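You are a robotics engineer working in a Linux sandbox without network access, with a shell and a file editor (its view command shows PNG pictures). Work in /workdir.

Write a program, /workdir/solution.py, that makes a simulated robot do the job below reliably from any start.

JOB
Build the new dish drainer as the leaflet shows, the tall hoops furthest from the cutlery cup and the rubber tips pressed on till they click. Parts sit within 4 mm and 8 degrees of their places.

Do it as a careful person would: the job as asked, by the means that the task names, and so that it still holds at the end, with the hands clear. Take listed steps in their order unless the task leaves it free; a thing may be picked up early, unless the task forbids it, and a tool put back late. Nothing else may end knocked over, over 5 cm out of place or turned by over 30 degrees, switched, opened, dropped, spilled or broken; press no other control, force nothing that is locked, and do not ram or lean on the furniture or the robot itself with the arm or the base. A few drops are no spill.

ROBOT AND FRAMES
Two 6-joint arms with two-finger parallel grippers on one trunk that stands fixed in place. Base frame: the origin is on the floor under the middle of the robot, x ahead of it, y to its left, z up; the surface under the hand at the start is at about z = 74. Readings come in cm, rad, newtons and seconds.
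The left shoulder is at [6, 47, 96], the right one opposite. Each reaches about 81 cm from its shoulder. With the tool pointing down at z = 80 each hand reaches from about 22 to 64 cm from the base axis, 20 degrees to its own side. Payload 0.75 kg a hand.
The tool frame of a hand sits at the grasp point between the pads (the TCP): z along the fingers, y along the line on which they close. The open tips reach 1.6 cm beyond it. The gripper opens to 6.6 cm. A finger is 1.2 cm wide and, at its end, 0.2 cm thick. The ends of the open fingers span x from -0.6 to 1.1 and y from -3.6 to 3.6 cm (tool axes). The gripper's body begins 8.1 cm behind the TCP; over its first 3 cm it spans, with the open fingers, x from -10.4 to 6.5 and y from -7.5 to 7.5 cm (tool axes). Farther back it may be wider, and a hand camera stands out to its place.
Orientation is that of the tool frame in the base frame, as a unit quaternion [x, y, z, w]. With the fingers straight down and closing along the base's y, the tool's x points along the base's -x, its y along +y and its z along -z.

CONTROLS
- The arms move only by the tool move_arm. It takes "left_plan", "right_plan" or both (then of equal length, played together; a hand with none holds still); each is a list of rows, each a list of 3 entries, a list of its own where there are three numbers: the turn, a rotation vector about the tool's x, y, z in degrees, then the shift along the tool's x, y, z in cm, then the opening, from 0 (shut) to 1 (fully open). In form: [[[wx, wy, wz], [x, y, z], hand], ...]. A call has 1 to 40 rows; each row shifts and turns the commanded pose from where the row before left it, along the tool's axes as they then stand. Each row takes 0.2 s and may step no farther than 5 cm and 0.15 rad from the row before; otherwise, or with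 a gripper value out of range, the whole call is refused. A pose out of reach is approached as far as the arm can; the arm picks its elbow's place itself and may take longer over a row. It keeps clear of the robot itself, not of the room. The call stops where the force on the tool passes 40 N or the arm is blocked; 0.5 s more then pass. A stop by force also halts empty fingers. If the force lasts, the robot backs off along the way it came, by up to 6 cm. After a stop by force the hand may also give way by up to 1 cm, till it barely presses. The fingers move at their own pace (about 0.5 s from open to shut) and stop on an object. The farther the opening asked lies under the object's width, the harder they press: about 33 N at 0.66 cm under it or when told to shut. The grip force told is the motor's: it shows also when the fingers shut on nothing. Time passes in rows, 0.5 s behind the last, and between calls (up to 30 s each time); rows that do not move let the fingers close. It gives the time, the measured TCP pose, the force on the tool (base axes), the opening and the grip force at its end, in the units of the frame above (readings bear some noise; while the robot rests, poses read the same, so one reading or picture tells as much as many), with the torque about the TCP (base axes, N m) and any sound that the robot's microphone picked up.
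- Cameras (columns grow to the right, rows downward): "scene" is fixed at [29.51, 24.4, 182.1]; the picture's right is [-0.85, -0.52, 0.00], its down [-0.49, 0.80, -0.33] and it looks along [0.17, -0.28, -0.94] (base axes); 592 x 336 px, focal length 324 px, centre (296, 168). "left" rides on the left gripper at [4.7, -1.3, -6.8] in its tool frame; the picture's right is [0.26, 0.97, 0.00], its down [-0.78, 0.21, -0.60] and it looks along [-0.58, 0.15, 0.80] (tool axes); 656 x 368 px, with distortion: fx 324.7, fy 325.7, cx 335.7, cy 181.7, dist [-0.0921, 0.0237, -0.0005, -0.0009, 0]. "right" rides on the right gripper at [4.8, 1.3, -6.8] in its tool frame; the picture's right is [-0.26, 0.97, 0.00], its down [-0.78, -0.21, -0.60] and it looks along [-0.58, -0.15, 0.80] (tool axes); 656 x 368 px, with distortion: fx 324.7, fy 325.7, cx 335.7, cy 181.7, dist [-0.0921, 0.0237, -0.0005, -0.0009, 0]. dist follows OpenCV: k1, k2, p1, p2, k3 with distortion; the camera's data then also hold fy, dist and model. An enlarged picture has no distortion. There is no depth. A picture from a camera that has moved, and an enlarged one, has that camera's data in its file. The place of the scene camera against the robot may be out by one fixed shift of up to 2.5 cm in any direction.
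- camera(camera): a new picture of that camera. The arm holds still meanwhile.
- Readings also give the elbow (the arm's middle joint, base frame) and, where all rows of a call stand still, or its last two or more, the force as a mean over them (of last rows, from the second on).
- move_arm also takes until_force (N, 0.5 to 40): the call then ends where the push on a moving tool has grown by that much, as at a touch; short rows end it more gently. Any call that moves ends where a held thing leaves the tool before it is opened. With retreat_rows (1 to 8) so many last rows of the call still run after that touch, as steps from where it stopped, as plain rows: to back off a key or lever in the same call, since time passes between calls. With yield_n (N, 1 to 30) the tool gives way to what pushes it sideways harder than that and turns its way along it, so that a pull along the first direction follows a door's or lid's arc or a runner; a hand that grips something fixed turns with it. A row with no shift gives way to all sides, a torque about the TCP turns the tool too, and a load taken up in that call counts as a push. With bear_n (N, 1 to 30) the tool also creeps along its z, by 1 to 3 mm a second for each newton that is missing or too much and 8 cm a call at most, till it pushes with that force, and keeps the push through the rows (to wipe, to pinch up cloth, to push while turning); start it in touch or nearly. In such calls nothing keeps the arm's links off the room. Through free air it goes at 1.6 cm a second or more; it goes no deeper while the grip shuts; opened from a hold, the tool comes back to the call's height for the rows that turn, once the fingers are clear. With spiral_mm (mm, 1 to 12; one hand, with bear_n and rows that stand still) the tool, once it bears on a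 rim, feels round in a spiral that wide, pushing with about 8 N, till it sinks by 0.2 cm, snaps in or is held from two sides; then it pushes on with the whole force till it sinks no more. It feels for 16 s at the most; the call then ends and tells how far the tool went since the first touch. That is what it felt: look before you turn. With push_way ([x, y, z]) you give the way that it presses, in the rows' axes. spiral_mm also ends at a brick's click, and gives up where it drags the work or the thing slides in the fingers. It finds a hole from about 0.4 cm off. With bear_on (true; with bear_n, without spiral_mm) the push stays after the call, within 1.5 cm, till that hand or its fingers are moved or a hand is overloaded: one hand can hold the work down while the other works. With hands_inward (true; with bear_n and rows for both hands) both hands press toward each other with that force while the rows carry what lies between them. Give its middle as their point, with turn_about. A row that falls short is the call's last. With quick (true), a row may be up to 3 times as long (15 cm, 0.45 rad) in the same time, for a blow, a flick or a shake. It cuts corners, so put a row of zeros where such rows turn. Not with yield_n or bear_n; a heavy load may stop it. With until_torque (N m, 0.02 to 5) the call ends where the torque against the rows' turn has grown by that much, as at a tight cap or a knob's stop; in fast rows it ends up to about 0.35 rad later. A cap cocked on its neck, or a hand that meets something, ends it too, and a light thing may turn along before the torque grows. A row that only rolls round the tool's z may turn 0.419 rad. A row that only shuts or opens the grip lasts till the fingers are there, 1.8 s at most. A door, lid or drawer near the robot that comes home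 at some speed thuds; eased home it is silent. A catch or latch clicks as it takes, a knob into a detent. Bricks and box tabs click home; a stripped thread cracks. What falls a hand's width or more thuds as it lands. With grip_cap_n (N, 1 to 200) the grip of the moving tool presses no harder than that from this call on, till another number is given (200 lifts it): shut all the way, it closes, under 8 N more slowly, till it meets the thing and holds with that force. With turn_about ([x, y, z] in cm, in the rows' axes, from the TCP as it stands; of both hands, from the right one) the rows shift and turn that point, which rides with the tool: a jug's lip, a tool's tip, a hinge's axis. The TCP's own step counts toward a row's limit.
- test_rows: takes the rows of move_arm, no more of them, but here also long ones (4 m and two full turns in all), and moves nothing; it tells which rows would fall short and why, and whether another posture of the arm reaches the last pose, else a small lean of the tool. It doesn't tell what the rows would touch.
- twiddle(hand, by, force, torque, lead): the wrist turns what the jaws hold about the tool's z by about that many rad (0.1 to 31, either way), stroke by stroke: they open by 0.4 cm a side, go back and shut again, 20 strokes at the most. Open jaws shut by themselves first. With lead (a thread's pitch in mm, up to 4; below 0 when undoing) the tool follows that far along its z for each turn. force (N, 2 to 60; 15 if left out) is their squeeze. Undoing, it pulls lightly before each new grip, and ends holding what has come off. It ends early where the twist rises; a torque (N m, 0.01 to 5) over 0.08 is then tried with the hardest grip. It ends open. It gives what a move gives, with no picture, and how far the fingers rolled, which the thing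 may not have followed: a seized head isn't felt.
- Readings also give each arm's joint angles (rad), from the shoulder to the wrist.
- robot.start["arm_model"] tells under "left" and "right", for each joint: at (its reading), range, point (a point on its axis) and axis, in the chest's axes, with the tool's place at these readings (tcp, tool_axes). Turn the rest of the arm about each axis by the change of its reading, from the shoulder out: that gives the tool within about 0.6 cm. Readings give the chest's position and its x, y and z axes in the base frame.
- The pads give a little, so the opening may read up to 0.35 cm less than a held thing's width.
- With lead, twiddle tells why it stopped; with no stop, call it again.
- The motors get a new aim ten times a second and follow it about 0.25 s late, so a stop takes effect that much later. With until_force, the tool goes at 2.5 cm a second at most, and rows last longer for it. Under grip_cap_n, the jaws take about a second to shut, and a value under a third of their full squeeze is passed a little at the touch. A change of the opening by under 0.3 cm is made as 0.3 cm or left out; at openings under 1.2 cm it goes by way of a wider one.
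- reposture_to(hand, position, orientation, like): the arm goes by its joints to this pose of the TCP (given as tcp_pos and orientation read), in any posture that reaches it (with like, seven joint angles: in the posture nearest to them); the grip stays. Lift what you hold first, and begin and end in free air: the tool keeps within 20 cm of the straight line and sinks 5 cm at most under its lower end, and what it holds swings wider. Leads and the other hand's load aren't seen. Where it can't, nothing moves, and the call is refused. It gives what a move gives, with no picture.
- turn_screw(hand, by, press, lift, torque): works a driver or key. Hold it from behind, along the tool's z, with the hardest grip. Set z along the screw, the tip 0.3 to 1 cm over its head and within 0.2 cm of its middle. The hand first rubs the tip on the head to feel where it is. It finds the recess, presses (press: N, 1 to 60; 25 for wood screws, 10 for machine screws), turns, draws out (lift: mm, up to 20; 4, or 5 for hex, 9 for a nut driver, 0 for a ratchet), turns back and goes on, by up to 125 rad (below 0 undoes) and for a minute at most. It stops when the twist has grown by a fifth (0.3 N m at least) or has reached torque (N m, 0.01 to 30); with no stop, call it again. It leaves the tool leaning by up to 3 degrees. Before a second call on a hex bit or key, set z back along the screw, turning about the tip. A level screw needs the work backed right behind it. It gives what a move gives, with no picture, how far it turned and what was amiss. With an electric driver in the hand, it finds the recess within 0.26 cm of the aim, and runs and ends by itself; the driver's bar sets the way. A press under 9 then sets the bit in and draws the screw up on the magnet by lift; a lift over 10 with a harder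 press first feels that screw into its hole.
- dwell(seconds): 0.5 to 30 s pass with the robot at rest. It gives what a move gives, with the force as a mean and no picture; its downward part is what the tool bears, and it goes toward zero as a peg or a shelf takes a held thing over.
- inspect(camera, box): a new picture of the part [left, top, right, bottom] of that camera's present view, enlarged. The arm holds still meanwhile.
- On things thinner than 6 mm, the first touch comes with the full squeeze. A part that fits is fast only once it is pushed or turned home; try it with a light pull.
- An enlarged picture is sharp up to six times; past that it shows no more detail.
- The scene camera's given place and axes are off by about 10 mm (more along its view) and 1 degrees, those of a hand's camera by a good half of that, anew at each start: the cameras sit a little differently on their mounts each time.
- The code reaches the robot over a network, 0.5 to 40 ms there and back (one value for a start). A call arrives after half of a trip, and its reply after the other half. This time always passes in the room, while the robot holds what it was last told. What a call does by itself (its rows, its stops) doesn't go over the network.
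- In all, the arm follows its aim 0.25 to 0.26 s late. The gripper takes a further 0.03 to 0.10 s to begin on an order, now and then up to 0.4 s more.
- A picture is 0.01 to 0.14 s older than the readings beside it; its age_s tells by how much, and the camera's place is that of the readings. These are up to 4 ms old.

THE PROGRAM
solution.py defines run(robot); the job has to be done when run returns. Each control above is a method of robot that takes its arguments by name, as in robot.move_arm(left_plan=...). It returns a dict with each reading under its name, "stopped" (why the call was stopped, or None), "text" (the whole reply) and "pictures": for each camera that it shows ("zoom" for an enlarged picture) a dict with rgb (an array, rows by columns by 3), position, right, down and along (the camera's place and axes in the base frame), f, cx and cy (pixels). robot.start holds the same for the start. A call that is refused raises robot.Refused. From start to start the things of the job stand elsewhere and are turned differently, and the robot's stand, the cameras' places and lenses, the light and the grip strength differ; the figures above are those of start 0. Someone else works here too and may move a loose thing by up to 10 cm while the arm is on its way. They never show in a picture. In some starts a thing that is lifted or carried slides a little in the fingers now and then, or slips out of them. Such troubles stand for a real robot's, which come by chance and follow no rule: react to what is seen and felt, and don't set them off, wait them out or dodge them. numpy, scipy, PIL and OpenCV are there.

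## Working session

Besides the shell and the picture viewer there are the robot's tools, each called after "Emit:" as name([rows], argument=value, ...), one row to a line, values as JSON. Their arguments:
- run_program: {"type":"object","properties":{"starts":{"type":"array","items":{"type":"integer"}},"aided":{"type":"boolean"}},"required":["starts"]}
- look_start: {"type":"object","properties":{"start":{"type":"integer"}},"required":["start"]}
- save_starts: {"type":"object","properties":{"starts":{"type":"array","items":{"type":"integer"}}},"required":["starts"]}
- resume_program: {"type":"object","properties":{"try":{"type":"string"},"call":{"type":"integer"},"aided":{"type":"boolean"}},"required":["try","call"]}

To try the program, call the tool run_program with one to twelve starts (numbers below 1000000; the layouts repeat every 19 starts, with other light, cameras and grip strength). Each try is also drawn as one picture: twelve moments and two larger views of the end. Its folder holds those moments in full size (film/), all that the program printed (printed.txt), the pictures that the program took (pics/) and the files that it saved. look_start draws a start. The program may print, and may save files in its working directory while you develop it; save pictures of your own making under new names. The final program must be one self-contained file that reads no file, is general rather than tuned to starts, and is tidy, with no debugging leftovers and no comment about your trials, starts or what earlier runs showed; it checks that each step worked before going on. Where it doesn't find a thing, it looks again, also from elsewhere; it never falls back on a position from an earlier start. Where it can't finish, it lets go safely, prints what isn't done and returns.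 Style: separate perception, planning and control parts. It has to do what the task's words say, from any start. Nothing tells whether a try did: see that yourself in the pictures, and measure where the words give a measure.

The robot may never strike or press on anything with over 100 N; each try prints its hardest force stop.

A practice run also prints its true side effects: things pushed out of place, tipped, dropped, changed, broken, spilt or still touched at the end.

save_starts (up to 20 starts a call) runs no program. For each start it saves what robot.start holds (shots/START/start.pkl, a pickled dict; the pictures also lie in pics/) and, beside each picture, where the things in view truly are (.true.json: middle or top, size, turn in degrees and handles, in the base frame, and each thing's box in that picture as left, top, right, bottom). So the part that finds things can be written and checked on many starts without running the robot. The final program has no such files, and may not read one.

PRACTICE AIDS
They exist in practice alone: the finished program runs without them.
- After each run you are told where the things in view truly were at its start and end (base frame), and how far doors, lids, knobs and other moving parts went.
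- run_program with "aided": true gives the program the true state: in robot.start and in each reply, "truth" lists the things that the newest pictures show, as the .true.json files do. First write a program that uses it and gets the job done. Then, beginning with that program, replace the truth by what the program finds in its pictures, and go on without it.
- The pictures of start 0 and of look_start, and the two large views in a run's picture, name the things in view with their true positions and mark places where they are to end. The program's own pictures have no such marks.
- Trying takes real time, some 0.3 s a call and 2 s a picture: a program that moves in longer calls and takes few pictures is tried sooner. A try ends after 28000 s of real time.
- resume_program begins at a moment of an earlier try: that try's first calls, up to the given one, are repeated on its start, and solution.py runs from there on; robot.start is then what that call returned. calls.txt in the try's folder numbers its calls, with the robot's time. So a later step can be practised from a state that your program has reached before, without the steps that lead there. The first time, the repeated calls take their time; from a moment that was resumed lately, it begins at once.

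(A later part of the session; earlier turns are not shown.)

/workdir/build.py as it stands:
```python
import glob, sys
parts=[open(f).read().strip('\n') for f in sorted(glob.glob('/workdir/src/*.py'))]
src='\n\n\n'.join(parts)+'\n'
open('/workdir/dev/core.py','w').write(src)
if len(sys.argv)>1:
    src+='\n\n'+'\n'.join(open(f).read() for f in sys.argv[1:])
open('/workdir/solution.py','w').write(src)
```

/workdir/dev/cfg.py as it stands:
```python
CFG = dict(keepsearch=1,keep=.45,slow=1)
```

```bash
cd /workdir; ls; cat mk.sh; wc solution.py
```

```text
__pycache__
build.py
dev
lg.py
ln.sh
mk.sh
mont.py
pics
runs
sh.py
shots
solution.py
src
src_bak_040
src_bak_043
src_bak_049
start0
tile.py
view
#!/bin/bash
# usage: ./mk.sh "dict(stop=3)" [extra files]
cd /workdir; echo "CFG = ${1:-{\}}" > dev/cfg.py; shift; python3 build.py dev/cfg.py dev/hook.py "$@"; python3 -m py_compile solution.py
  2607  15723 135081 solution.py
```

```bash
cd /workdir; cp -r src src_bak_051; ./mk.sh "dict(keepsearch=1,keep=.45,slow=1)"; du -sh runs; df -h . | tail -1
```

```text
21G	runs
/dev/vda        252G   22G   60G  28% /
```

Emit:
run_program(starts=[163,164,165,166,168,177,186,191])

```text
start 163: the program ran to its end; ended at 2162 s after 1164 calls; force stops 0; side effects: none; picture: runs/051_start163/film.png
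truly, at the start (base frame, cm): drainer deck middle [52.3, 0.6, 75.5], turned -87.0 degrees; tall plate hoop middle [55.4, 41.3, 79.3], turned -89.0 degrees; tall plate hoop middle [40.1, 32.5, 79.3], turned -89.0 degrees; tall plate hoop middle [55.5, 32.7, 79.3], turned -89.0 degrees; tall plate hoop middle [40.0, 41.1, 79.3], turned -89.0 degrees; low saucer hoop middle [55.5, 37.0, 77.6], turned -89.0 degrees; low saucer hoop middle [40.2, 28.2, 77.6], turned -89.0 degrees; low saucer hoop middle [55.6, 28.4, 77.6], turned -89.0 degrees; low saucer hoop middle [40.1, 36.8, 77.6], turned -89.0 degrees; beech drainer handle middle [55.6, 24.1, 77.4], turned -89.0 degrees; beech drainer handle middle [40.2, 23.9, 77.4], turned -89.0 degrees; beech glass post middle [60.7, -23.5, 80.4], turned -90.0 degrees; beech glass post middle [60.7, -29.0, 80.4], turned -90.0 degrees; beech glass post middle [60.7, -34.5, 80.4], turned -90.0 degrees; black cutlery cup middle [48.4, -25.5, 78.4], turned -90.0 degrees; teal cutlery divider middle [53.9, -37.5, 79.3], turned -90.0 degrees
truly, at the end (base frame, cm): drainer deck middle [52.3, 0.6, 75.5], turned -88.0 degrees; tall plate hoop middle [48.0, 7.5, 80.3], turned 92.0 degrees; tall plate hoop middle [47.9, 10.1, 80.3], turned -88.0 degrees; tall plate hoop middle [48.1, 4.9, 80.3], turned -88.0 degrees; tall plate hoop middle [47.8, 12.9, 80.3], turned -87.0 degrees; low saucer hoop middle [48.5, -5.3, 78.6], turned -88.0 degrees; low saucer hoop middle [48.3, -0.1, 78.6], turned 92.0 degrees; low saucer hoop middle [48.4, -2.7, 78.6], turned -88.0 degrees; low saucer hoop middle [48.2, 2.5, 78.6], turned -88.0 degrees; beech drainer handle middle [53.0, -15.4, 78.4], turned 92.0 degrees; beech drainer handle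 middle [51.6, 16.6, 78.4], turned 92.0 degrees; beech glass post middle [60.3, 4.4, 81.4], turned -10.0 degrees; beech glass post middle [60.0, 11.9, 81.4], turned 67.0 degrees; beech glass post middle [60.6, -3.1, 81.4], turned -160.0 degrees; black cutlery cup middle [48.3, -10.6, 79.4], turned 93.0 degrees; teal cutlery divider middle [48.2, -10.6, 80.7], turned -87.0 degrees

start 164: the program ran to its end; ended at 2122 s after 1160 calls; force stops 0; side effects: none; picture: runs/051_start164/film.png
truly, at the start (base frame, cm): drainer deck middle [47.0, -4.0, 75.5], turned -91.0 degrees; tall plate hoop middle [52.1, 39.4, 79.3], turned -95.0 degrees; tall plate hoop middle [36.0, 32.2, 79.3], turned -95.0 degrees; tall plate hoop middle [51.3, 30.8, 79.3], turned -95.0 degrees; tall plate hoop middle [36.8, 40.8, 79.3], turned -95.0 degrees; low saucer hoop middle [51.7, 35.1, 77.6], turned -95.0 degrees; low saucer hoop middle [35.6, 28.0, 77.6], turned -95.0 degrees; low saucer hoop middle [50.9, 26.6, 77.6], turned -95.0 degrees; low saucer hoop middle [36.4, 36.5, 77.6], turned -95.0 degrees; beech drainer handle middle [50.5, 22.3, 77.4], turned -95.0 degrees; beech drainer handle middle [35.2, 23.7, 77.4], turned -95.0 degrees; beech glass post middle [59.1, -29.7, 80.4], turned -95.0 degrees; beech glass post middle [58.7, -35.2, 80.4], turned -95.0 degrees; beech glass post middle [58.2, -40.6, 80.4], turned -95.0 degrees; black cutlery cup middle [46.7, -30.7, 78.4], turned -95.0 degrees; teal cutlery divider middle [51.2, -43.1, 79.3], turned -95.0 degrees
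truly, at the end (base frame, cm): drainer deck middle [47.0, -4.0, 75.5], turned -91.0 degrees; tall plate hoop middle [43.1, 0.5, 80.3], turned -91.0 degrees; tall plate hoop middle [43.2, 8.5, 80.3], turned -91.0 degrees; tall plate hoop middle [43.1, 3.3, 80.3], turned -91.0 degrees; tall plate hoop middle [43.1, 5.9, 80.3], turned -91.0 degrees; low saucer hoop middle [42.9, -9.6, 78.6], turned 89.0 degrees; low saucer hoop middle [43.0, -1.9, 78.6], turned 89.0 degrees; low saucer hoop middle [42.9, -7.1, 78.6], turned -91.0 degrees; low saucer hoop middle [43.0, -4.5, 78.6], turned 89.0 degrees; beech drainer handle middle [46.7, -20.0, 78.4], turned -91.0 degrees; beech drainer handle middle [47.3, 12.0, 78.4], turned 89.0 degrees; beech glass post middle [55.2, -8.1, 81.4], turned -74.0 degrees; beech glass post middle [55.4, 6.9, 81.4], turned -149.0 degrees; beech glass post middle [55.3, -0.6, 81.4], turned -153.0 degrees; black cutlery cup middle [42.4, -15.0, 79.4], turned 89.0 degrees; teal cutlery divider middle [42.4, -15.0, 80.7], turned -91.0 degrees

start 165: the program ran to its end; ended at 2192 s after 1150 calls; force stops 0; side effects: none; picture: runs/051_start165/film.png
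truly, at the start (base frame, cm): drainer deck middle [48.4, 1.8, 75.5], turned -89.0 degrees; tall plate hoop middle [52.3, 44.5, 79.3], turned -89.0 degrees; tall plate hoop middle [37.1, 35.6, 79.3], turned -89.0 degrees; tall plate hoop middle [52.5, 35.9, 79.3], turned -89.0 degrees; tall plate hoop middle [37.0, 44.2, 79.3], turned -89.0 degrees; low saucer hoop middle [52.4, 40.2, 77.6], turned -89.0 degrees; low saucer hoop middle [37.2, 31.3, 77.6], turned -89.0 degrees; low saucer hoop middle [52.6, 31.6, 77.6], turned -89.0 degrees; low saucer hoop middle [37.0, 39.9, 77.6], turned -89.0 degrees; beech drainer handle middle [52.7, 27.3, 77.4], turned -89.0 degrees; beech drainer handle middle [37.3, 27.0, 77.4], turned -89.0 degrees; beech glass post middle [57.0, -23.8, 80.4], turned -94.0 degrees; beech glass post middle [56.6, -29.3, 80.4], turned -94.0 degrees; beech glass post middle [56.3, -34.8, 80.4], turned -94.0 degrees; black cutlery cup middle [44.6, -25.0, 78.4], turned -94.0 degrees; teal cutlery divider middle [49.3, -37.3, 79.3], turned -94.0 degrees
truly, at the end (base frame, cm): drainer deck middle [48.3, 1.8, 75.5], turned -89.0 degrees; tall plate hoop middle [44.3, 9.1, 80.3], turned 91.0 degrees; tall plate hoop middle [44.2, 11.9, 80.3], turned -89.0 degrees; tall plate hoop middle [44.3, 6.2, 80.3], turned 91.0 degrees; tall plate hoop middle [44.2, 14.0, 80.3], turned 91.0 degrees; low saucer hoop middle [44.4, -1.3, 78.6], turned 91.0 degrees; low saucer hoop middle [44.4, 1.1, 78.6], turned 91.0 degrees; low saucer hoop middle [44.4, -3.9, 78.6], turned -89.0 degrees; low saucer hoop middle [44.3, 3.7, 78.6], turned -89.0 degrees; beech drainer handle middle [48.7, -14.2, 78.4], turned 91.0 degrees; beech drainer handle middle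 [48.1, 17.8, 78.4], turned -89.0 degrees; beech glass post middle [56.6, -2.0, 81.4], turned -59.0 degrees; beech glass post middle [56.4, 13.0, 81.4], turned -46.0 degrees; beech glass post middle [56.5, 5.5, 81.4], turned -150.0 degrees; black cutlery cup middle [44.1, -9.2, 79.4], turned -89.0 degrees; teal cutlery divider middle [44.1, -9.1, 80.7], turned -89.0 degrees

start 166: the program ran to its end; ended at 2413 s after 1216 calls; force stops 0; side effects: none; picture: runs/051_start166/film.png
truly, at the start (base frame, cm): drainer deck middle [53.6, -3.8, 75.5], turned -83.0 degrees; tall plate hoop middle [59.8, 38.1, 79.3], turned -89.0 degrees; tall plate hoop middle [44.6, 29.2, 79.3], turned -89.0 degrees; tall plate hoop middle [60.0, 29.5, 79.3], turned -89.0 degrees; tall plate hoop middle [44.4, 37.8, 79.3], turned -89.0 degrees; low saucer hoop middle [59.9, 33.8, 77.6], turned -89.0 degrees; low saucer hoop middle [44.7, 24.9, 77.6], turned -89.0 degrees; low saucer hoop middle [60.1, 25.2, 77.6], turned -89.0 degrees; low saucer hoop middle [44.5, 33.5, 77.6], turned -89.0 degrees; beech drainer handle middle [60.2, 20.9, 77.4], turned -89.0 degrees; beech drainer handle middle [44.8, 20.6, 77.4], turned -89.0 degrees; beech glass post middle [62.1, -28.8, 80.4], turned -90.0 degrees; beech glass post middle [62.1, -34.3, 80.4], turned -90.0 degrees; beech glass post middle [62.1, -39.8, 80.4], turned -90.0 degrees; black cutlery cup middle [49.8, -30.8, 78.4], turned -90.0 degrees; teal cutlery divider middle [55.3, -42.8, 79.3], turned -90.0 degrees
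truly, at the end (base frame, cm): drainer deck middle [53.6, -3.8, 75.5], turned -83.0 degrees; tall plate hoop middle [48.7, 2.9, 80.3], turned -83.0 degrees; tall plate hoop middle [48.4, 5.3, 80.3], turned 97.0 degrees; tall plate hoop middle [49.0, 0.4, 80.3], turned -83.0 degrees; tall plate hoop middle [48.0, 7.8, 80.3], turned 97.0 degrees; low saucer hoop middle [50.0, -7.4, 78.6], turned 97.0 degrees; low saucer hoop middle [49.6, -4.8, 78.6], turned 97.0 degrees; low saucer hoop middle [50.3, -9.8, 78.6], turned 97.0 degrees; low saucer hoop middle [49.3, -2.3, 78.6], turned 97.0 degrees; beech drainer handle middle [55.6, -19.5, 78.4], turned 97.0 degrees; beech drainer handle middle [51.6, 11.9, 78.4], turned 97.0 degrees; beech glass post middle [61.3, 0.7, 81.4], turned -8.0 degrees; beech glass post middle [62.3, -6.7, 81.4], turned -18.0 degrees; beech glass post middle [60.3, 8.1, 81.4], turned -37.0 degrees; black cutlery cup middle [50.5, -15.3, 79.4], turned 97.0 degrees; teal cutlery divider middle [50.5, -15.3, 80.7], turned -82.0 degrees

start 168: the program ran to its end; ended at 2222 s after 1159 calls; force stops 0; side effects: none; picture: runs/051_start168/film.png
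truly, at the start (base frame, cm): drainer deck middle [52.2, -9.1, 75.5], turned -96.0 degrees; tall plate hoop middle [58.4, 32.3, 79.3], turned -89.0 degrees; tall plate hoop middle [43.1, 23.5, 79.3], turned -89.0 degrees; tall plate hoop middle [58.5, 23.7, 79.3], turned -89.0 degrees; tall plate hoop middle [43.0, 32.1, 79.3], turned -89.0 degrees; low saucer hoop middle [58.5, 28.0, 77.6], turned -89.0 degrees; low saucer hoop middle [43.2, 19.2, 77.6], turned -89.0 degrees; low saucer hoop middle [58.6, 19.4, 77.6], turned -89.0 degrees; low saucer hoop middle [43.1, 27.8, 77.6], turned -89.0 degrees; beech drainer handle middle [58.6, 15.1, 77.4], turned -89.0 degrees; beech drainer handle middle [43.2, 14.9, 77.4], turned -89.0 degrees; beech glass post middle [64.1, -34.8, 80.4], turned -92.0 degrees; beech glass post middle [63.9, -40.3, 80.4], turned -92.0 degrees; beech glass post middle [63.8, -45.8, 80.4], turned -92.0 degrees; black cutlery cup middle [51.7, -36.5, 78.4], turned -92.0 degrees; black sponge dish middle [47.9, -48.4, 75.7], turned -92.0 degrees
truly, at the end (base frame, cm): drainer deck middle [52.2, -9.1, 75.5], turned -96.0 degrees; tall plate hoop middle [49.0, -1.4, 80.3], turned -96.0 degrees; tall plate hoop middle [49.3, 1.1, 80.3], turned -96.0 degrees; tall plate hoop middle [48.7, -4.3, 80.3], turned -96.0 degrees; tall plate hoop middle [49.6, 3.5, 80.3], turned 84.0 degrees; low saucer hoop middle [47.9, -11.8, 78.6], turned 84.0 degrees; low saucer hoop middle [48.1, -9.2, 78.6], turned -97.0 degrees; low saucer hoop middle [47.6, -14.2, 78.6], turned 84.0 degrees; low saucer hoop middle [48.4, -6.5, 78.6], turned 84.0 degrees; beech drainer handle middle [50.5, -25.0, 78.4], turned 84.0 degrees; beech drainer handle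 middle [53.9, 6.8, 78.4], turned -96.0 degrees; beech glass post middle [59.9, -14.0, 81.4], turned -99.0 degrees; beech glass post middle [61.5, 0.9, 81.4], turned -6.0 degrees; beech glass post middle [60.7, -6.5, 81.4], turned -110.0 degrees; black cutlery cup middle [46.6, -19.5, 79.4], turned 84.0 degrees; teal cutlery divider middle [46.6, -19.5, 80.7], turned -96.0 degrees

start 177: the program ran to its end; ended at 2372 s after 1257 calls; force stops 0; side effects: none; picture: runs/051_start177/film.png
truly, at the start (base frame, cm): drainer deck middle [53.8, 0.2, 75.5], turned -87.0 degrees; tall plate hoop middle [56.3, 43.1, 79.3], turned -84.0 degrees; tall plate hoop middle [41.9, 32.9, 79.3], turned -84.0 degrees; tall plate hoop middle [57.2, 34.5, 79.3], turned -84.0 degrees; tall plate hoop middle [41.0, 41.5, 79.3], turned -84.0 degrees; low saucer hoop middle [56.7, 38.8, 77.6], turned -84.0 degrees; low saucer hoop middle [42.3, 28.6, 77.6], turned -84.0 degrees; low saucer hoop middle [57.6, 30.3, 77.6], turned -84.0 degrees; low saucer hoop middle [41.4, 37.2, 77.6], turned -84.0 degrees; beech drainer handle middle [58.1, 26.0, 77.4], turned -84.0 degrees; beech drainer handle middle [42.8, 24.4, 77.4], turned -84.0 degrees; beech glass post middle [62.1, -23.8, 80.4], turned -90.0 degrees; beech glass post middle [62.1, -29.3, 80.4], turned -90.0 degrees; beech glass post middle [62.1, -34.8, 80.4], turned -90.0 degrees; black cutlery cup middle [49.8, -25.8, 78.4], turned -90.0 degrees; teal cutlery divider middle [55.3, -37.8, 79.3], turned -90.0 degrees
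truly, at the end (base frame, cm): drainer deck middle [52.0, -0.8, 75.5], turned -90.0 degrees; tall plate hoop middle [48.1, 6.5, 80.3], turned -90.0 degrees; tall plate hoop middle [48.1, 8.9, 80.3], turned 90.0 degrees; tall plate hoop middle [48.1, 3.9, 80.3], turned -90.0 degrees; tall plate hoop middle [48.1, 11.7, 80.3], turned -90.0 degrees; low saucer hoop middle [48.1, -3.9, 78.6], turned -90.0 degrees; low saucer hoop middle [48.1, -1.3, 78.6], turned 90.0 degrees; low saucer hoop middle [48.0, -6.5, 78.6], turned 90.0 degrees; low saucer hoop middle [48.1, 1.3, 78.6], turned -90.0 degrees; beech drainer handle middle [52.0, -16.8, 78.4], turned 90.0 degrees; beech drainer handle middle [52.1, 15.2, 78.4], turned -90.0 degrees; beech glass post middle [60.3, 2.7, 81.4], turned -43.0 degrees; beech glass post middle [60.3, 10.2, 81.4], turned 62.0 degrees; beech glass post middle [60.2, -4.8, 81.4], turned -135.0 degrees; black cutlery cup middle [47.5, -11.7, 79.4], turned 90.0 degrees; teal cutlery divider middle [47.5, -11.7, 80.7], turned -90.0 degrees

start 186: the program ran to its end; ended at 40 s after 10 calls; force stops 0; side effects: none; picture: runs/051_start186/film.png
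truly, at the start (base frame, cm): drainer deck middle [56.6, 1.2, 75.5], turned -91.0 degrees; tall plate hoop middle [61.2, 42.0, 79.3], turned -88.0 degrees; tall plate hoop middle [46.2, 32.8, 79.3], turned -88.0 degrees; tall plate hoop middle [61.6, 33.4, 79.3], turned -88.0 degrees; tall plate hoop middle [45.8, 41.4, 79.3], turned -88.0 degrees; low saucer hoop middle [61.4, 37.7, 77.6], turned -88.0 degrees; low saucer hoop middle [46.3, 28.5, 77.6], turned -88.0 degrees; low saucer hoop middle [61.7, 29.1, 77.6], turned -88.0 degrees; low saucer hoop middle [46.0, 37.1, 77.6], turned -88.0 degrees; beech drainer handle middle [61.9, 24.8, 77.4], turned -88.0 degrees; beech drainer handle middle [46.5, 24.2, 77.4], turned -88.0 degrees; beech glass post middle [69.0, -25.2, 80.4], turned -96.0 degrees; beech glass post middle [68.5, -30.7, 80.4], turned -96.0 degrees; beech glass post middle [67.9, -36.1, 80.4], turned -96.0 degrees; black cutlery cup middle [56.6, -25.9, 78.4], turned -96.0 degrees; teal cutlery divider middle [60.8, -38.4, 79.3], turned -96.0 degrees
truly, at the end (base frame, cm): drainer deck middle [56.6, 1.2, 75.5], turned -91.0 degrees; tall plate hoop middle [61.2, 42.0, 79.3], turned -88.0 degrees; tall plate hoop middle [46.2, 32.8, 79.3], turned -88.0 degrees; tall plate hoop middle [61.6, 33.4, 79.3], turned -88.0 degrees; tall plate hoop middle [45.8, 41.4, 79.3], turned -88.0 degrees; low saucer hoop middle [61.4, 37.7, 77.6], turned -88.0 degrees; low saucer hoop middle [46.3, 28.5, 77.6], turned -88.0 degrees; low saucer hoop middle [61.7, 29.1, 77.6], turned -88.0 degrees; low saucer hoop middle [46.0, 37.1, 77.6], turned -88.0 degrees; beech drainer handle middle [61.9, 24.8, 77.4], turned -88.0 degrees; beech drainer handle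 middle [46.5, 24.2, 77.4], turned -88.0 degrees; beech glass post middle [69.0, -25.2, 80.4], turned -96.0 degrees; beech glass post middle [68.5, -30.7, 80.4], turned -96.0 degrees; beech glass post middle [67.9, -36.1, 80.4], turned -96.0 degrees; black cutlery cup middle [56.6, -25.9, 78.4], turned -96.0 degrees; teal cutlery divider middle [60.8, -38.4, 79.3], turned -96.0 degrees

start 191: the program ran to its end; ended at 2601 s after 1362 calls; force stops 0; side effects: none; picture: runs/051_start191/film.png
truly, at the start (base frame, cm): drainer deck middle [56.7, 0.9, 75.5], turned -87.0 degrees; tall plate hoop middle [62.3, 42.8, 79.3], turned -95.0 degrees; tall plate hoop middle [46.2, 35.6, 79.3], turned -95.0 degrees; tall plate hoop middle [61.6, 34.3, 79.3], turned -95.0 degrees; tall plate hoop middle [47.0, 44.2, 79.3], turned -95.0 degrees; low saucer hoop middle [61.9, 38.6, 77.6], turned -95.0 degrees; low saucer hoop middle [45.8, 31.4, 77.6], turned -95.0 degrees; low saucer hoop middle [61.2, 30.0, 77.6], turned -95.0 degrees; low saucer hoop middle [46.6, 39.9, 77.6], turned -95.0 degrees; beech drainer handle middle [60.8, 25.7, 77.4], turned -95.0 degrees; beech drainer handle middle [45.5, 27.1, 77.4], turned -95.0 degrees; beech glass post middle [64.6, -24.5, 80.4], turned -90.0 degrees; beech glass post middle [64.6, -30.0, 80.4], turned -90.0 degrees; beech glass post middle [64.6, -35.5, 80.4], turned -90.0 degrees; black cutlery cup middle [52.3, -26.4, 78.4], turned -90.0 degrees; teal cutlery divider middle [57.7, -38.5, 79.3], turned -90.0 degrees
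truly, at the end (base frame, cm): drainer deck middle [54.0, -0.4, 75.5], turned -92.0 degrees; tall plate hoop middle [50.2, 4.1, 80.3], turned -92.0 degrees; tall plate hoop middle [50.5, 12.2, 80.3], turned 88.0 degrees; tall plate hoop middle [50.3, 7.0, 80.3], turned -92.0 degrees; tall plate hoop middle [50.3, 9.3, 80.3], turned -92.0 degrees; low saucer hoop middle [49.9, -6.0, 78.6], turned 88.0 degrees; low saucer hoop middle [50.1, 1.8, 78.6], turned 88.0 degrees; low saucer hoop middle [49.9, -3.3, 78.6], turned -92.0 degrees; low saucer hoop middle [50.0, -0.7, 78.6], turned 88.0 degrees; beech drainer handle middle [53.5, -16.4, 78.4], turned 88.0 degrees; beech drainer handle middle [54.6, 15.6, 78.4], turned 88.0 degrees; beech glass post middle [62.1, -4.6, 81.4], turned -45.0 degrees; beech glass post middle [62.6, 10.3, 81.4], turned -60.0 degrees; beech glass post middle [62.3, 2.8, 81.4], turned -59.0 degrees; black cutlery cup middle [49.2, -11.2, 79.4], turned 88.0 degrees; teal cutlery divider middle [49.2, -11.3, 80.7], turned -92.0 degrees
```

```bash
cd /workdir; cat runs/051_start186/log.txt | cut -c1-250; cat runs/051_start186/printed.txt; ls runs/051_start186 runs/051_start186/*/ | head -60; python3 lg.py 051 -q | cut -c1-190 | grep -v '^\s*$'
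```

```text
   2    6   !! move_arm None left hand out of reach, approached as far as the arm can: row 18 (row 18: joint 5 at its end (1 is at the shoulder); short by 0.3 cm and 0.0 rad) 
   2    6   FOLLOW FAILED left from [-0.79  0.02  1.59 -0.    1.54 -0.78] aim [-0.79  0.01  1.58 -0.    1.55 -0.78] path [[-0.79, 0.02, 1.56, -0.0, 1.58, -0.78], [-0.79, 0.22, 0.72, -0.0, 2.22, -0.79]] 18 at [-0.79  0.19  0.75  0.    2.19 -0.78]
   4    8  X park the left arm finds no way aside 
   4    8  PRINT Gave up: the left arm finds no way aside. Not put in: handle (2), tall hoop (4), low hoop (4), post (3), tip (3), sponge dish (1), cup (1), divider (1)
   7   23   !! move_arm None left hand out of reach, approached as far as the arm can: row 4 (row 4: joint 5 at its end (1 is at the shoulder); short by 1.0 cm and 0.0 rad) 
   7   23   FOLLOW FAILED left from [-0.78  0.15  0.75 -0.    2.2  -0.78] aim [-0.78  0.13  0.74 -0.    2.19 -0.78] path [[-0.78, 0.12, 0.76, -0.0, 2.21, -0.78], [-0.78, 0.07, 0.79, -0.0, 2.22, -0.78]] 3 at [-0.78  0.07  0.82  0.    2.19 -0.78]
   8   24  X park the left arm finds no way aside 
  10   40  = park right ->  
  10   40  END real 55 cpu 27 mb 116
runs/051_start186:
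calls.txt
film
film.png
log.txt
moves.pkl
pics
printed.txt
solution.py

runs/051_start186/film/:
00_0s.png
01_0s.png
02_6s.png
03_6s.png
04_6s.png
05_21s.png
06_21s.png
07_38s.png
08_38s.png
09_38s.png
10_40s.png
11_40s.png

runs/051_start186/pics/:
000_left.json
000_left.png
000_right.json
000_right.png
000_scene.json
000_scene.png
## 051_start163
check: 0.10/0.3 0.06/0.4 0.02/0.3 0.24/3.4 0.23/3.4 0.22/3.5 0.04/0.4 0.05/0.3 0.05/0.2 0.07/0.2 0.04/0.4 0.11/0.3 0.01/0.2 0.07/0.1 0.14/0.8 0.04/0.9 0.27/0.3 0.08/0.4 0.06/0.1
    @1162 PRINT The drainer is built.
1164 2162  END real 1356 cpu 127 mb 381
## 051_start164
4 tall hoop: pickL (glance q0.60 022) inseL 0.08 b4
    @387 PRINT Looking again, as the right arm finds no way aside.
    reco inseL 0.11 0.08/0.2
check: 0.14/0.4 0.12/0.7 0.05/0.6 0.07/0.5 0.10/0.3 0.31/3.3 0.06/0.4 0.08/0.4 0.09/0.3 0.08/1.3 0.14/0.0 0.10/0.3 0.13/0.0 0.14/1.5 0.10/1.5 0.11/1.0 0.31/0.9 0.05/0.9 0.09/0.5
    @1158 PRINT The drainer is built.
1160 2122  END real 1269 cpu 127 mb 380
## 051_start165
14 tip: pickR set_R pickL (glance q0.00 075) (q0.00 076)
    @838 PRINT Looking again, as the tip is not where it was.
    reco find surv
    @855 find tip 1 of 2 [32.91 -27.91 74.36 h174 l0.1] 078_find 078_find
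    @867 find tip 1 of 1 [33.09 -3.58 74.01 h103 l3.1] 079_find 079_find
    @871 PRINT WAY tip [32.91 -27.91 74.36 h174 l0.1] -> [32.94 -27.99 74.37 h0 l0.6] 1.14 1.14 1.14 081_way
    @875 PRINT WAY tip [33.09 -3.58 74.01 h103 l3.1] -> [33.05 -3.60 74.00 h0 l0.3] 1.14 1.14 1.14 083_way
    pickL inseL 0.05 CLICK b6 0.09/0.3 0.04/0.4
check: 0.07/0.4 0.08/0.2 0.27/3.3 0.23/3.4 0.02/0.1 0.26/3.3 0.15/3.2 0.13/3.3 0.06/0.6 0.12/0.2 0.02/0.5 0.07/0.4 0.05/0.6 0.04/1.3 0.09/0.6 0.06/0.8 0.13/0.5 0.06/0.6 0.10/0.4
    @1148 PRINT The drainer is built.
1150 2192  END real 1415 cpu 140 mb 380
## 051_start166
5 tall hoop: pickL inseL 0.04 b4 b7
    @398 PRINT Looking again, as the tall hoop did not go in.
    reco inseL 0.06 0.15/0.7
6 low hoop: pickL handR
    @448 PRINT Looking again, as the low hoop has slid in the fingers.
    reco handR inseR 0.07 0.04/0.9
check: 0.34/3.0 0.20/4.3 0.32/3.5 0.28/3.6 0.09/0.4 0.05/0.4 0.03/0.1 0.07/0.7 0.03/0.2 0.17/3.5 0.16/0.3 0.13/0.1 0.10/0.3 0.13/1.2 0.10/0.3 0.05/0.5 0.21/0.4 0.10/0.5 0.12/0.3
    @1214 PRINT The drainer is built.
1216 2412  END real 1560 cpu 149 mb 381
## 051_start168
check: 0.12/0.6 0.08/1.1 0.27/3.3 0.05/0.2 0.05/0.2 0.26/3.4 0.13/3.2 0.05/0.2 0.09/0.2 0.15/2.9 0.06/0.7 0.08/0.2 0.03/0.4 0.08/0.7 0.07/1.2 0.04/0.3 0.16/1.6 0.09/0.2 0.09/0.6
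    @1157 PRINT The drainer is built.
1159 2222  END real 1388 cpu 126 mb 381
## 051_start177
12 post: pickR inseR 0.04 b4 b7
    @784 PRINT Looking again, as the post did not go in.
    reco inseR 0.11 b4 0.12/0.3
check: 0.08/0.4 0.07/1.9 0.11/0.2 0.30/3.5 0.10/0.2 0.09/0.2 0.09/0.1 0.10/0.1 0.09/0.3 0.10/0.4 0.07/0.3 0.10/0.4 0.04/0.1 0.03/0.4 0.15/0.9 0.09/1.3 0.17/0.3 0.05/0.4 0.11/0.6
    @1255 PRINT The drainer is built.
1257 2372  END real 1473 cpu 133 mb 386
## 051_start186
    @2 !! move_arm None left hand out of reach, approached as far as the arm can: row 18 (row 18: joint 5 at its end (1 is at the shoulder); short by 0.3 cm and 0.0 rad)
    @4 PRINT Gave up: the left arm finds no way aside. Not put in: handle (2), tall hoop (4), low hoop (4), post (3), tip (3), sponge dish (1), cup (1), divider (1)
    @7 !! move_arm None left hand out of reach, approached as far as the arm can: row 4 (row 4: joint 5 at its end (1 is at the shoulder); short by 1.0 cm and 0.0 rad)
  10   40  END real 55 cpu 27 mb 116
## 051_start191
0 handle: pickL inseL
    @130 PRINT Looking again, as the handle has slid in the fingers.
    reco handR handL inseL 0.05 0.05/0.5
9 low hoop: pickL inseL 0.07 b4 b7
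    @699 PRINT Looking again, as the low hoop did not go in.
    reco inseL
    @710 PRINT Looking again, as the left arm cannot go straight there.
    reco handR inseR 0.05 0.03/0.4
check: 0.16/0.8 0.13/0.4 0.14/0.6 0.30/2.9 0.15/0.4 0.30/3.2 0.18/0.3 0.21/2.9 0.19/3.2 0.18/1.0 0.17/0.4 0.18/0.9 0.13/0.9 0.09/0.3 0.03/0.8 0.08/0.8 0.26/0.9 0.22/0.5 0.20/0.5
    @1360 PRINT The drainer is built.
1362 2601  END real 1610 cpu 165 mb 387
```

```bash
cd /workdir; ls src; grep -n "range" src/*.py | grep -v "in range" | head -20; grep -n "def park" -A48 src/*.py | cut -c1-170; cat runs/051_start186/calls.txt | cut -c1-200
```

```text
00_head.py
10_geometry.py
15_body.py
20_kit.py
25_robot_shape.py
30_kinematics.py
40_view.py
42_calib.py
44_fit.py
46_search.py
50_world.py
52_sights.py
54_grasps.py
56_plan.py
70_arm.py
72_mover.py
74_inspector.py
76_handler.py
90_job.py
src/15_body.py:7:    angles = np.arange(sides) * 2 * np.pi / sides
src/15_body.py:56:                    i, j = np.nonzero(np.add.outer(np.arange(count + 1), np.arange(count + 1)) <= count)
src/30_kinematics.py:22:        self.limits = np.array(model["range"])[used]
src/42_calib.py:7:    xs, ys = np.meshgrid(np.arange(-reach, reach, step) + middle[0], np.arange(-reach, reach, step) + middle[1])
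src/42_calib.py:14:                     for a in np.arange(10) * np.pi / 5]
src/42_calib.py:89:    angles = np.arange(20) * np.pi / 10
src/42_calib.py:163:        sockets, centres = socket_centres(view, camera, range(len(SOCKETS)))
src/44_fit.py:53:            at = np.arange(spacing / 2, way[-1], spacing)
src/44_fit.py:124:        subject, offsets = self.subject, np.arange(-round(reach / self.STEP), round(reach / self.STEP) + 1) * self.STEP
src/44_fit.py:145:            score = strength[np.arange(len(chosen)), places].mean(axis=1) - 0.004 * np.sum(tries ** 2, axis=1)
src/44_fit.py:165:        strength = np.tanh(np.maximum(fall[np.arange(self.count), peak], 0) * 2 * coarseness)
src/44_fit.py:173:        inner, outer = (tones[np.arange(self.count), np.clip(peak + step, 0, len(offsets) - 1)] for step in (-8, 8))
src/46_search.py:9:    ranks = np.arange(len(cells)) - np.searchsorted(cells[grouped], cells[grouped])
src/46_search.py:22:        cells = np.stack(np.meshgrid(*map(np.arange, low, high, [self.CELL] * 3), indexing="ij"), axis=-1)
src/46_search.py:90:        for turn in np.radians(np.arange(-30, 31)):
src/50_world.py:113:        for distance in np.arange(least, most + 0.1):
src/50_world.py:145:        shares = sorted(np.arange(1, count + 1) / count, key=lambda share: abs(share - 0.5))
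src/54_grasps.py:45:    top, wire, wide = kind.body.high[2], 0.55, range(-60, 61, 15)
src/54_grasps.py:50:        sites += [([2.5, 0, bar - 2] + 2 * slope, slope, cross(Y, slope), wire, range(-45, 46, 15), (0,), 0.2),
src/54_grasps.py:51:                  ([4.5, 0, bar - 3], X, Z, wire, range(-45, 46, 15), (0,), 0.3)]
src/72_mover.py:40:    def park(self, arm):
src/72_mover.py-41-        """Takes an arm up and to its own side."""
src/72_mover.py-42-        self.withdraw(arm)
src/72_mover.py-43-        for x, y, z in [(30, 40, 34), (24, 46, 38), (38, 34, 38)]:
src/72_mover.py-44-            if self.travel(arm, arm.chain.reach(pose(axes(-Z, Y), [x, -y * SIDE[arm.hand], self.world.table + z]))):
src/72_mover.py-45-                return
src/72_mover.py-46-        raise Trouble(f"the {arm.hand} arm finds no way aside")
src/72_mover.py-47-
src/72_mover.py-48-    def make_room(self, arm, tools):
src/72_mover.py-49-        """Takes the other arm aside if it is idle and would be near this one at any of these poses."""
src/72_mover.py-50-        other, things = arm.partner, [*self.world.parts, DECK]
src/72_mover.py-51-        near, alone = Space(self.world, arm, things), Space(self.world, arm, things, [])
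src/72_mover.py-52-        postures = [] if self.world.held_by(other) else arm.chain.reach(np.array(tools))
src/72_mover.py-53-        if any(near.clearance(q, arm.opening) < alone.clearance(q, arm.opening) for q in postures):
src/72_mover.py-54-            self.park(other)
src/72_mover.py-55-
src/72_mover.py-56-    def bring(self, arm, tool, onward=()):
src/72_mover.py-57-        """Goes to this pose; the other arm makes room for that, and for going on to the onward poses."""
src/72_mover.py-58-        other, q = arm.partner, arm.chain.reach(tool)
src/72_mover.py-59-        self.withdraw(arm)
src/72_mover.py-60-        self.make_room(arm, [tool, *onward])
src/72_mover.py-61-        for aside in [other] * (not self.world.held_by(other)) + [arm]:
src/72_mover.py-62-            if self.travel(arm, q):
src/72_mover.py-63-                return
src/72_mover.py-64-            self.park(aside)
src/72_mover.py-65-        if not self.travel(arm, q):
src/72_mover.py-66-            raise Trouble(f"the {arm.hand} arm finds no free way")
--
src/90_job.py:202:    def park(self):
src/90_job.py-203-        for arm in self.world.arms.values():
src/90_job.py-204-            self.mover.park(arm)
src/90_job.py-205-
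src/90_job.py-206-    def leave(self):
src/90_job.py-207-        """Puts down what the hands hold, and takes them out of the way."""
src/90_job.py-208-        for arm in self.world.arms.values():
src/90_job.py-209-            with contextlib.suppress(*self.failures):
src/90_job.py-210-                if part := self.world.held_by(arm):
src/90_job.py-211-                    self.handler.put_away(part)
src/90_job.py-212-            with contextlib.suppress(*self.failures):
src/90_job.py-213-                self.mover.park(arm)
src/90_job.py-214-
src/90_job.py-215-    def run(self):
src/90_job.py-216-        try:
src/90_job.py-217-            self.park()
src/90_job.py-218-            self.inspector.calibrate()
src/90_job.py-219-            self.complete()
src/90_job.py-220-            print("The drainer is built.")
src/90_job.py-221-        except self.failures as trouble:
src/90_job.py-222-            undone = collections.Counter(seat.kind.name for seat in self.seats if not seat.part)
src/90_job.py-223-            print(f"Gave up: {trouble}. Not put in:", ", ".join(f"{name} ({count})" for name, count in undone.items()))
src/90_job.py-224-        finally:
src/90_job.py-225-            self.leave()
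src/90_job.py-226-
src/90_job.py-227-
src/90_job.py-228-def run(robot):
src/90_job.py-229-    Job(robot).run()
1 1.7 s move_arm
2 5.9 s move_arm
3 7.0 s move_arm
4 7.7 s reposture_to
5 21.0 s move_arm
6 21.7 s move_arm
7 23.1 s move_arm
8 23.8 s reposture_to
9 37.8 s reposture_to
10 39.8 s move_arm
```

Emit:
save_starts(starts=[186])

```text
shots/186: start.pkl, pics/000_scene.true.json, pics/000_right.true.json, pics/000_left.true.json
```

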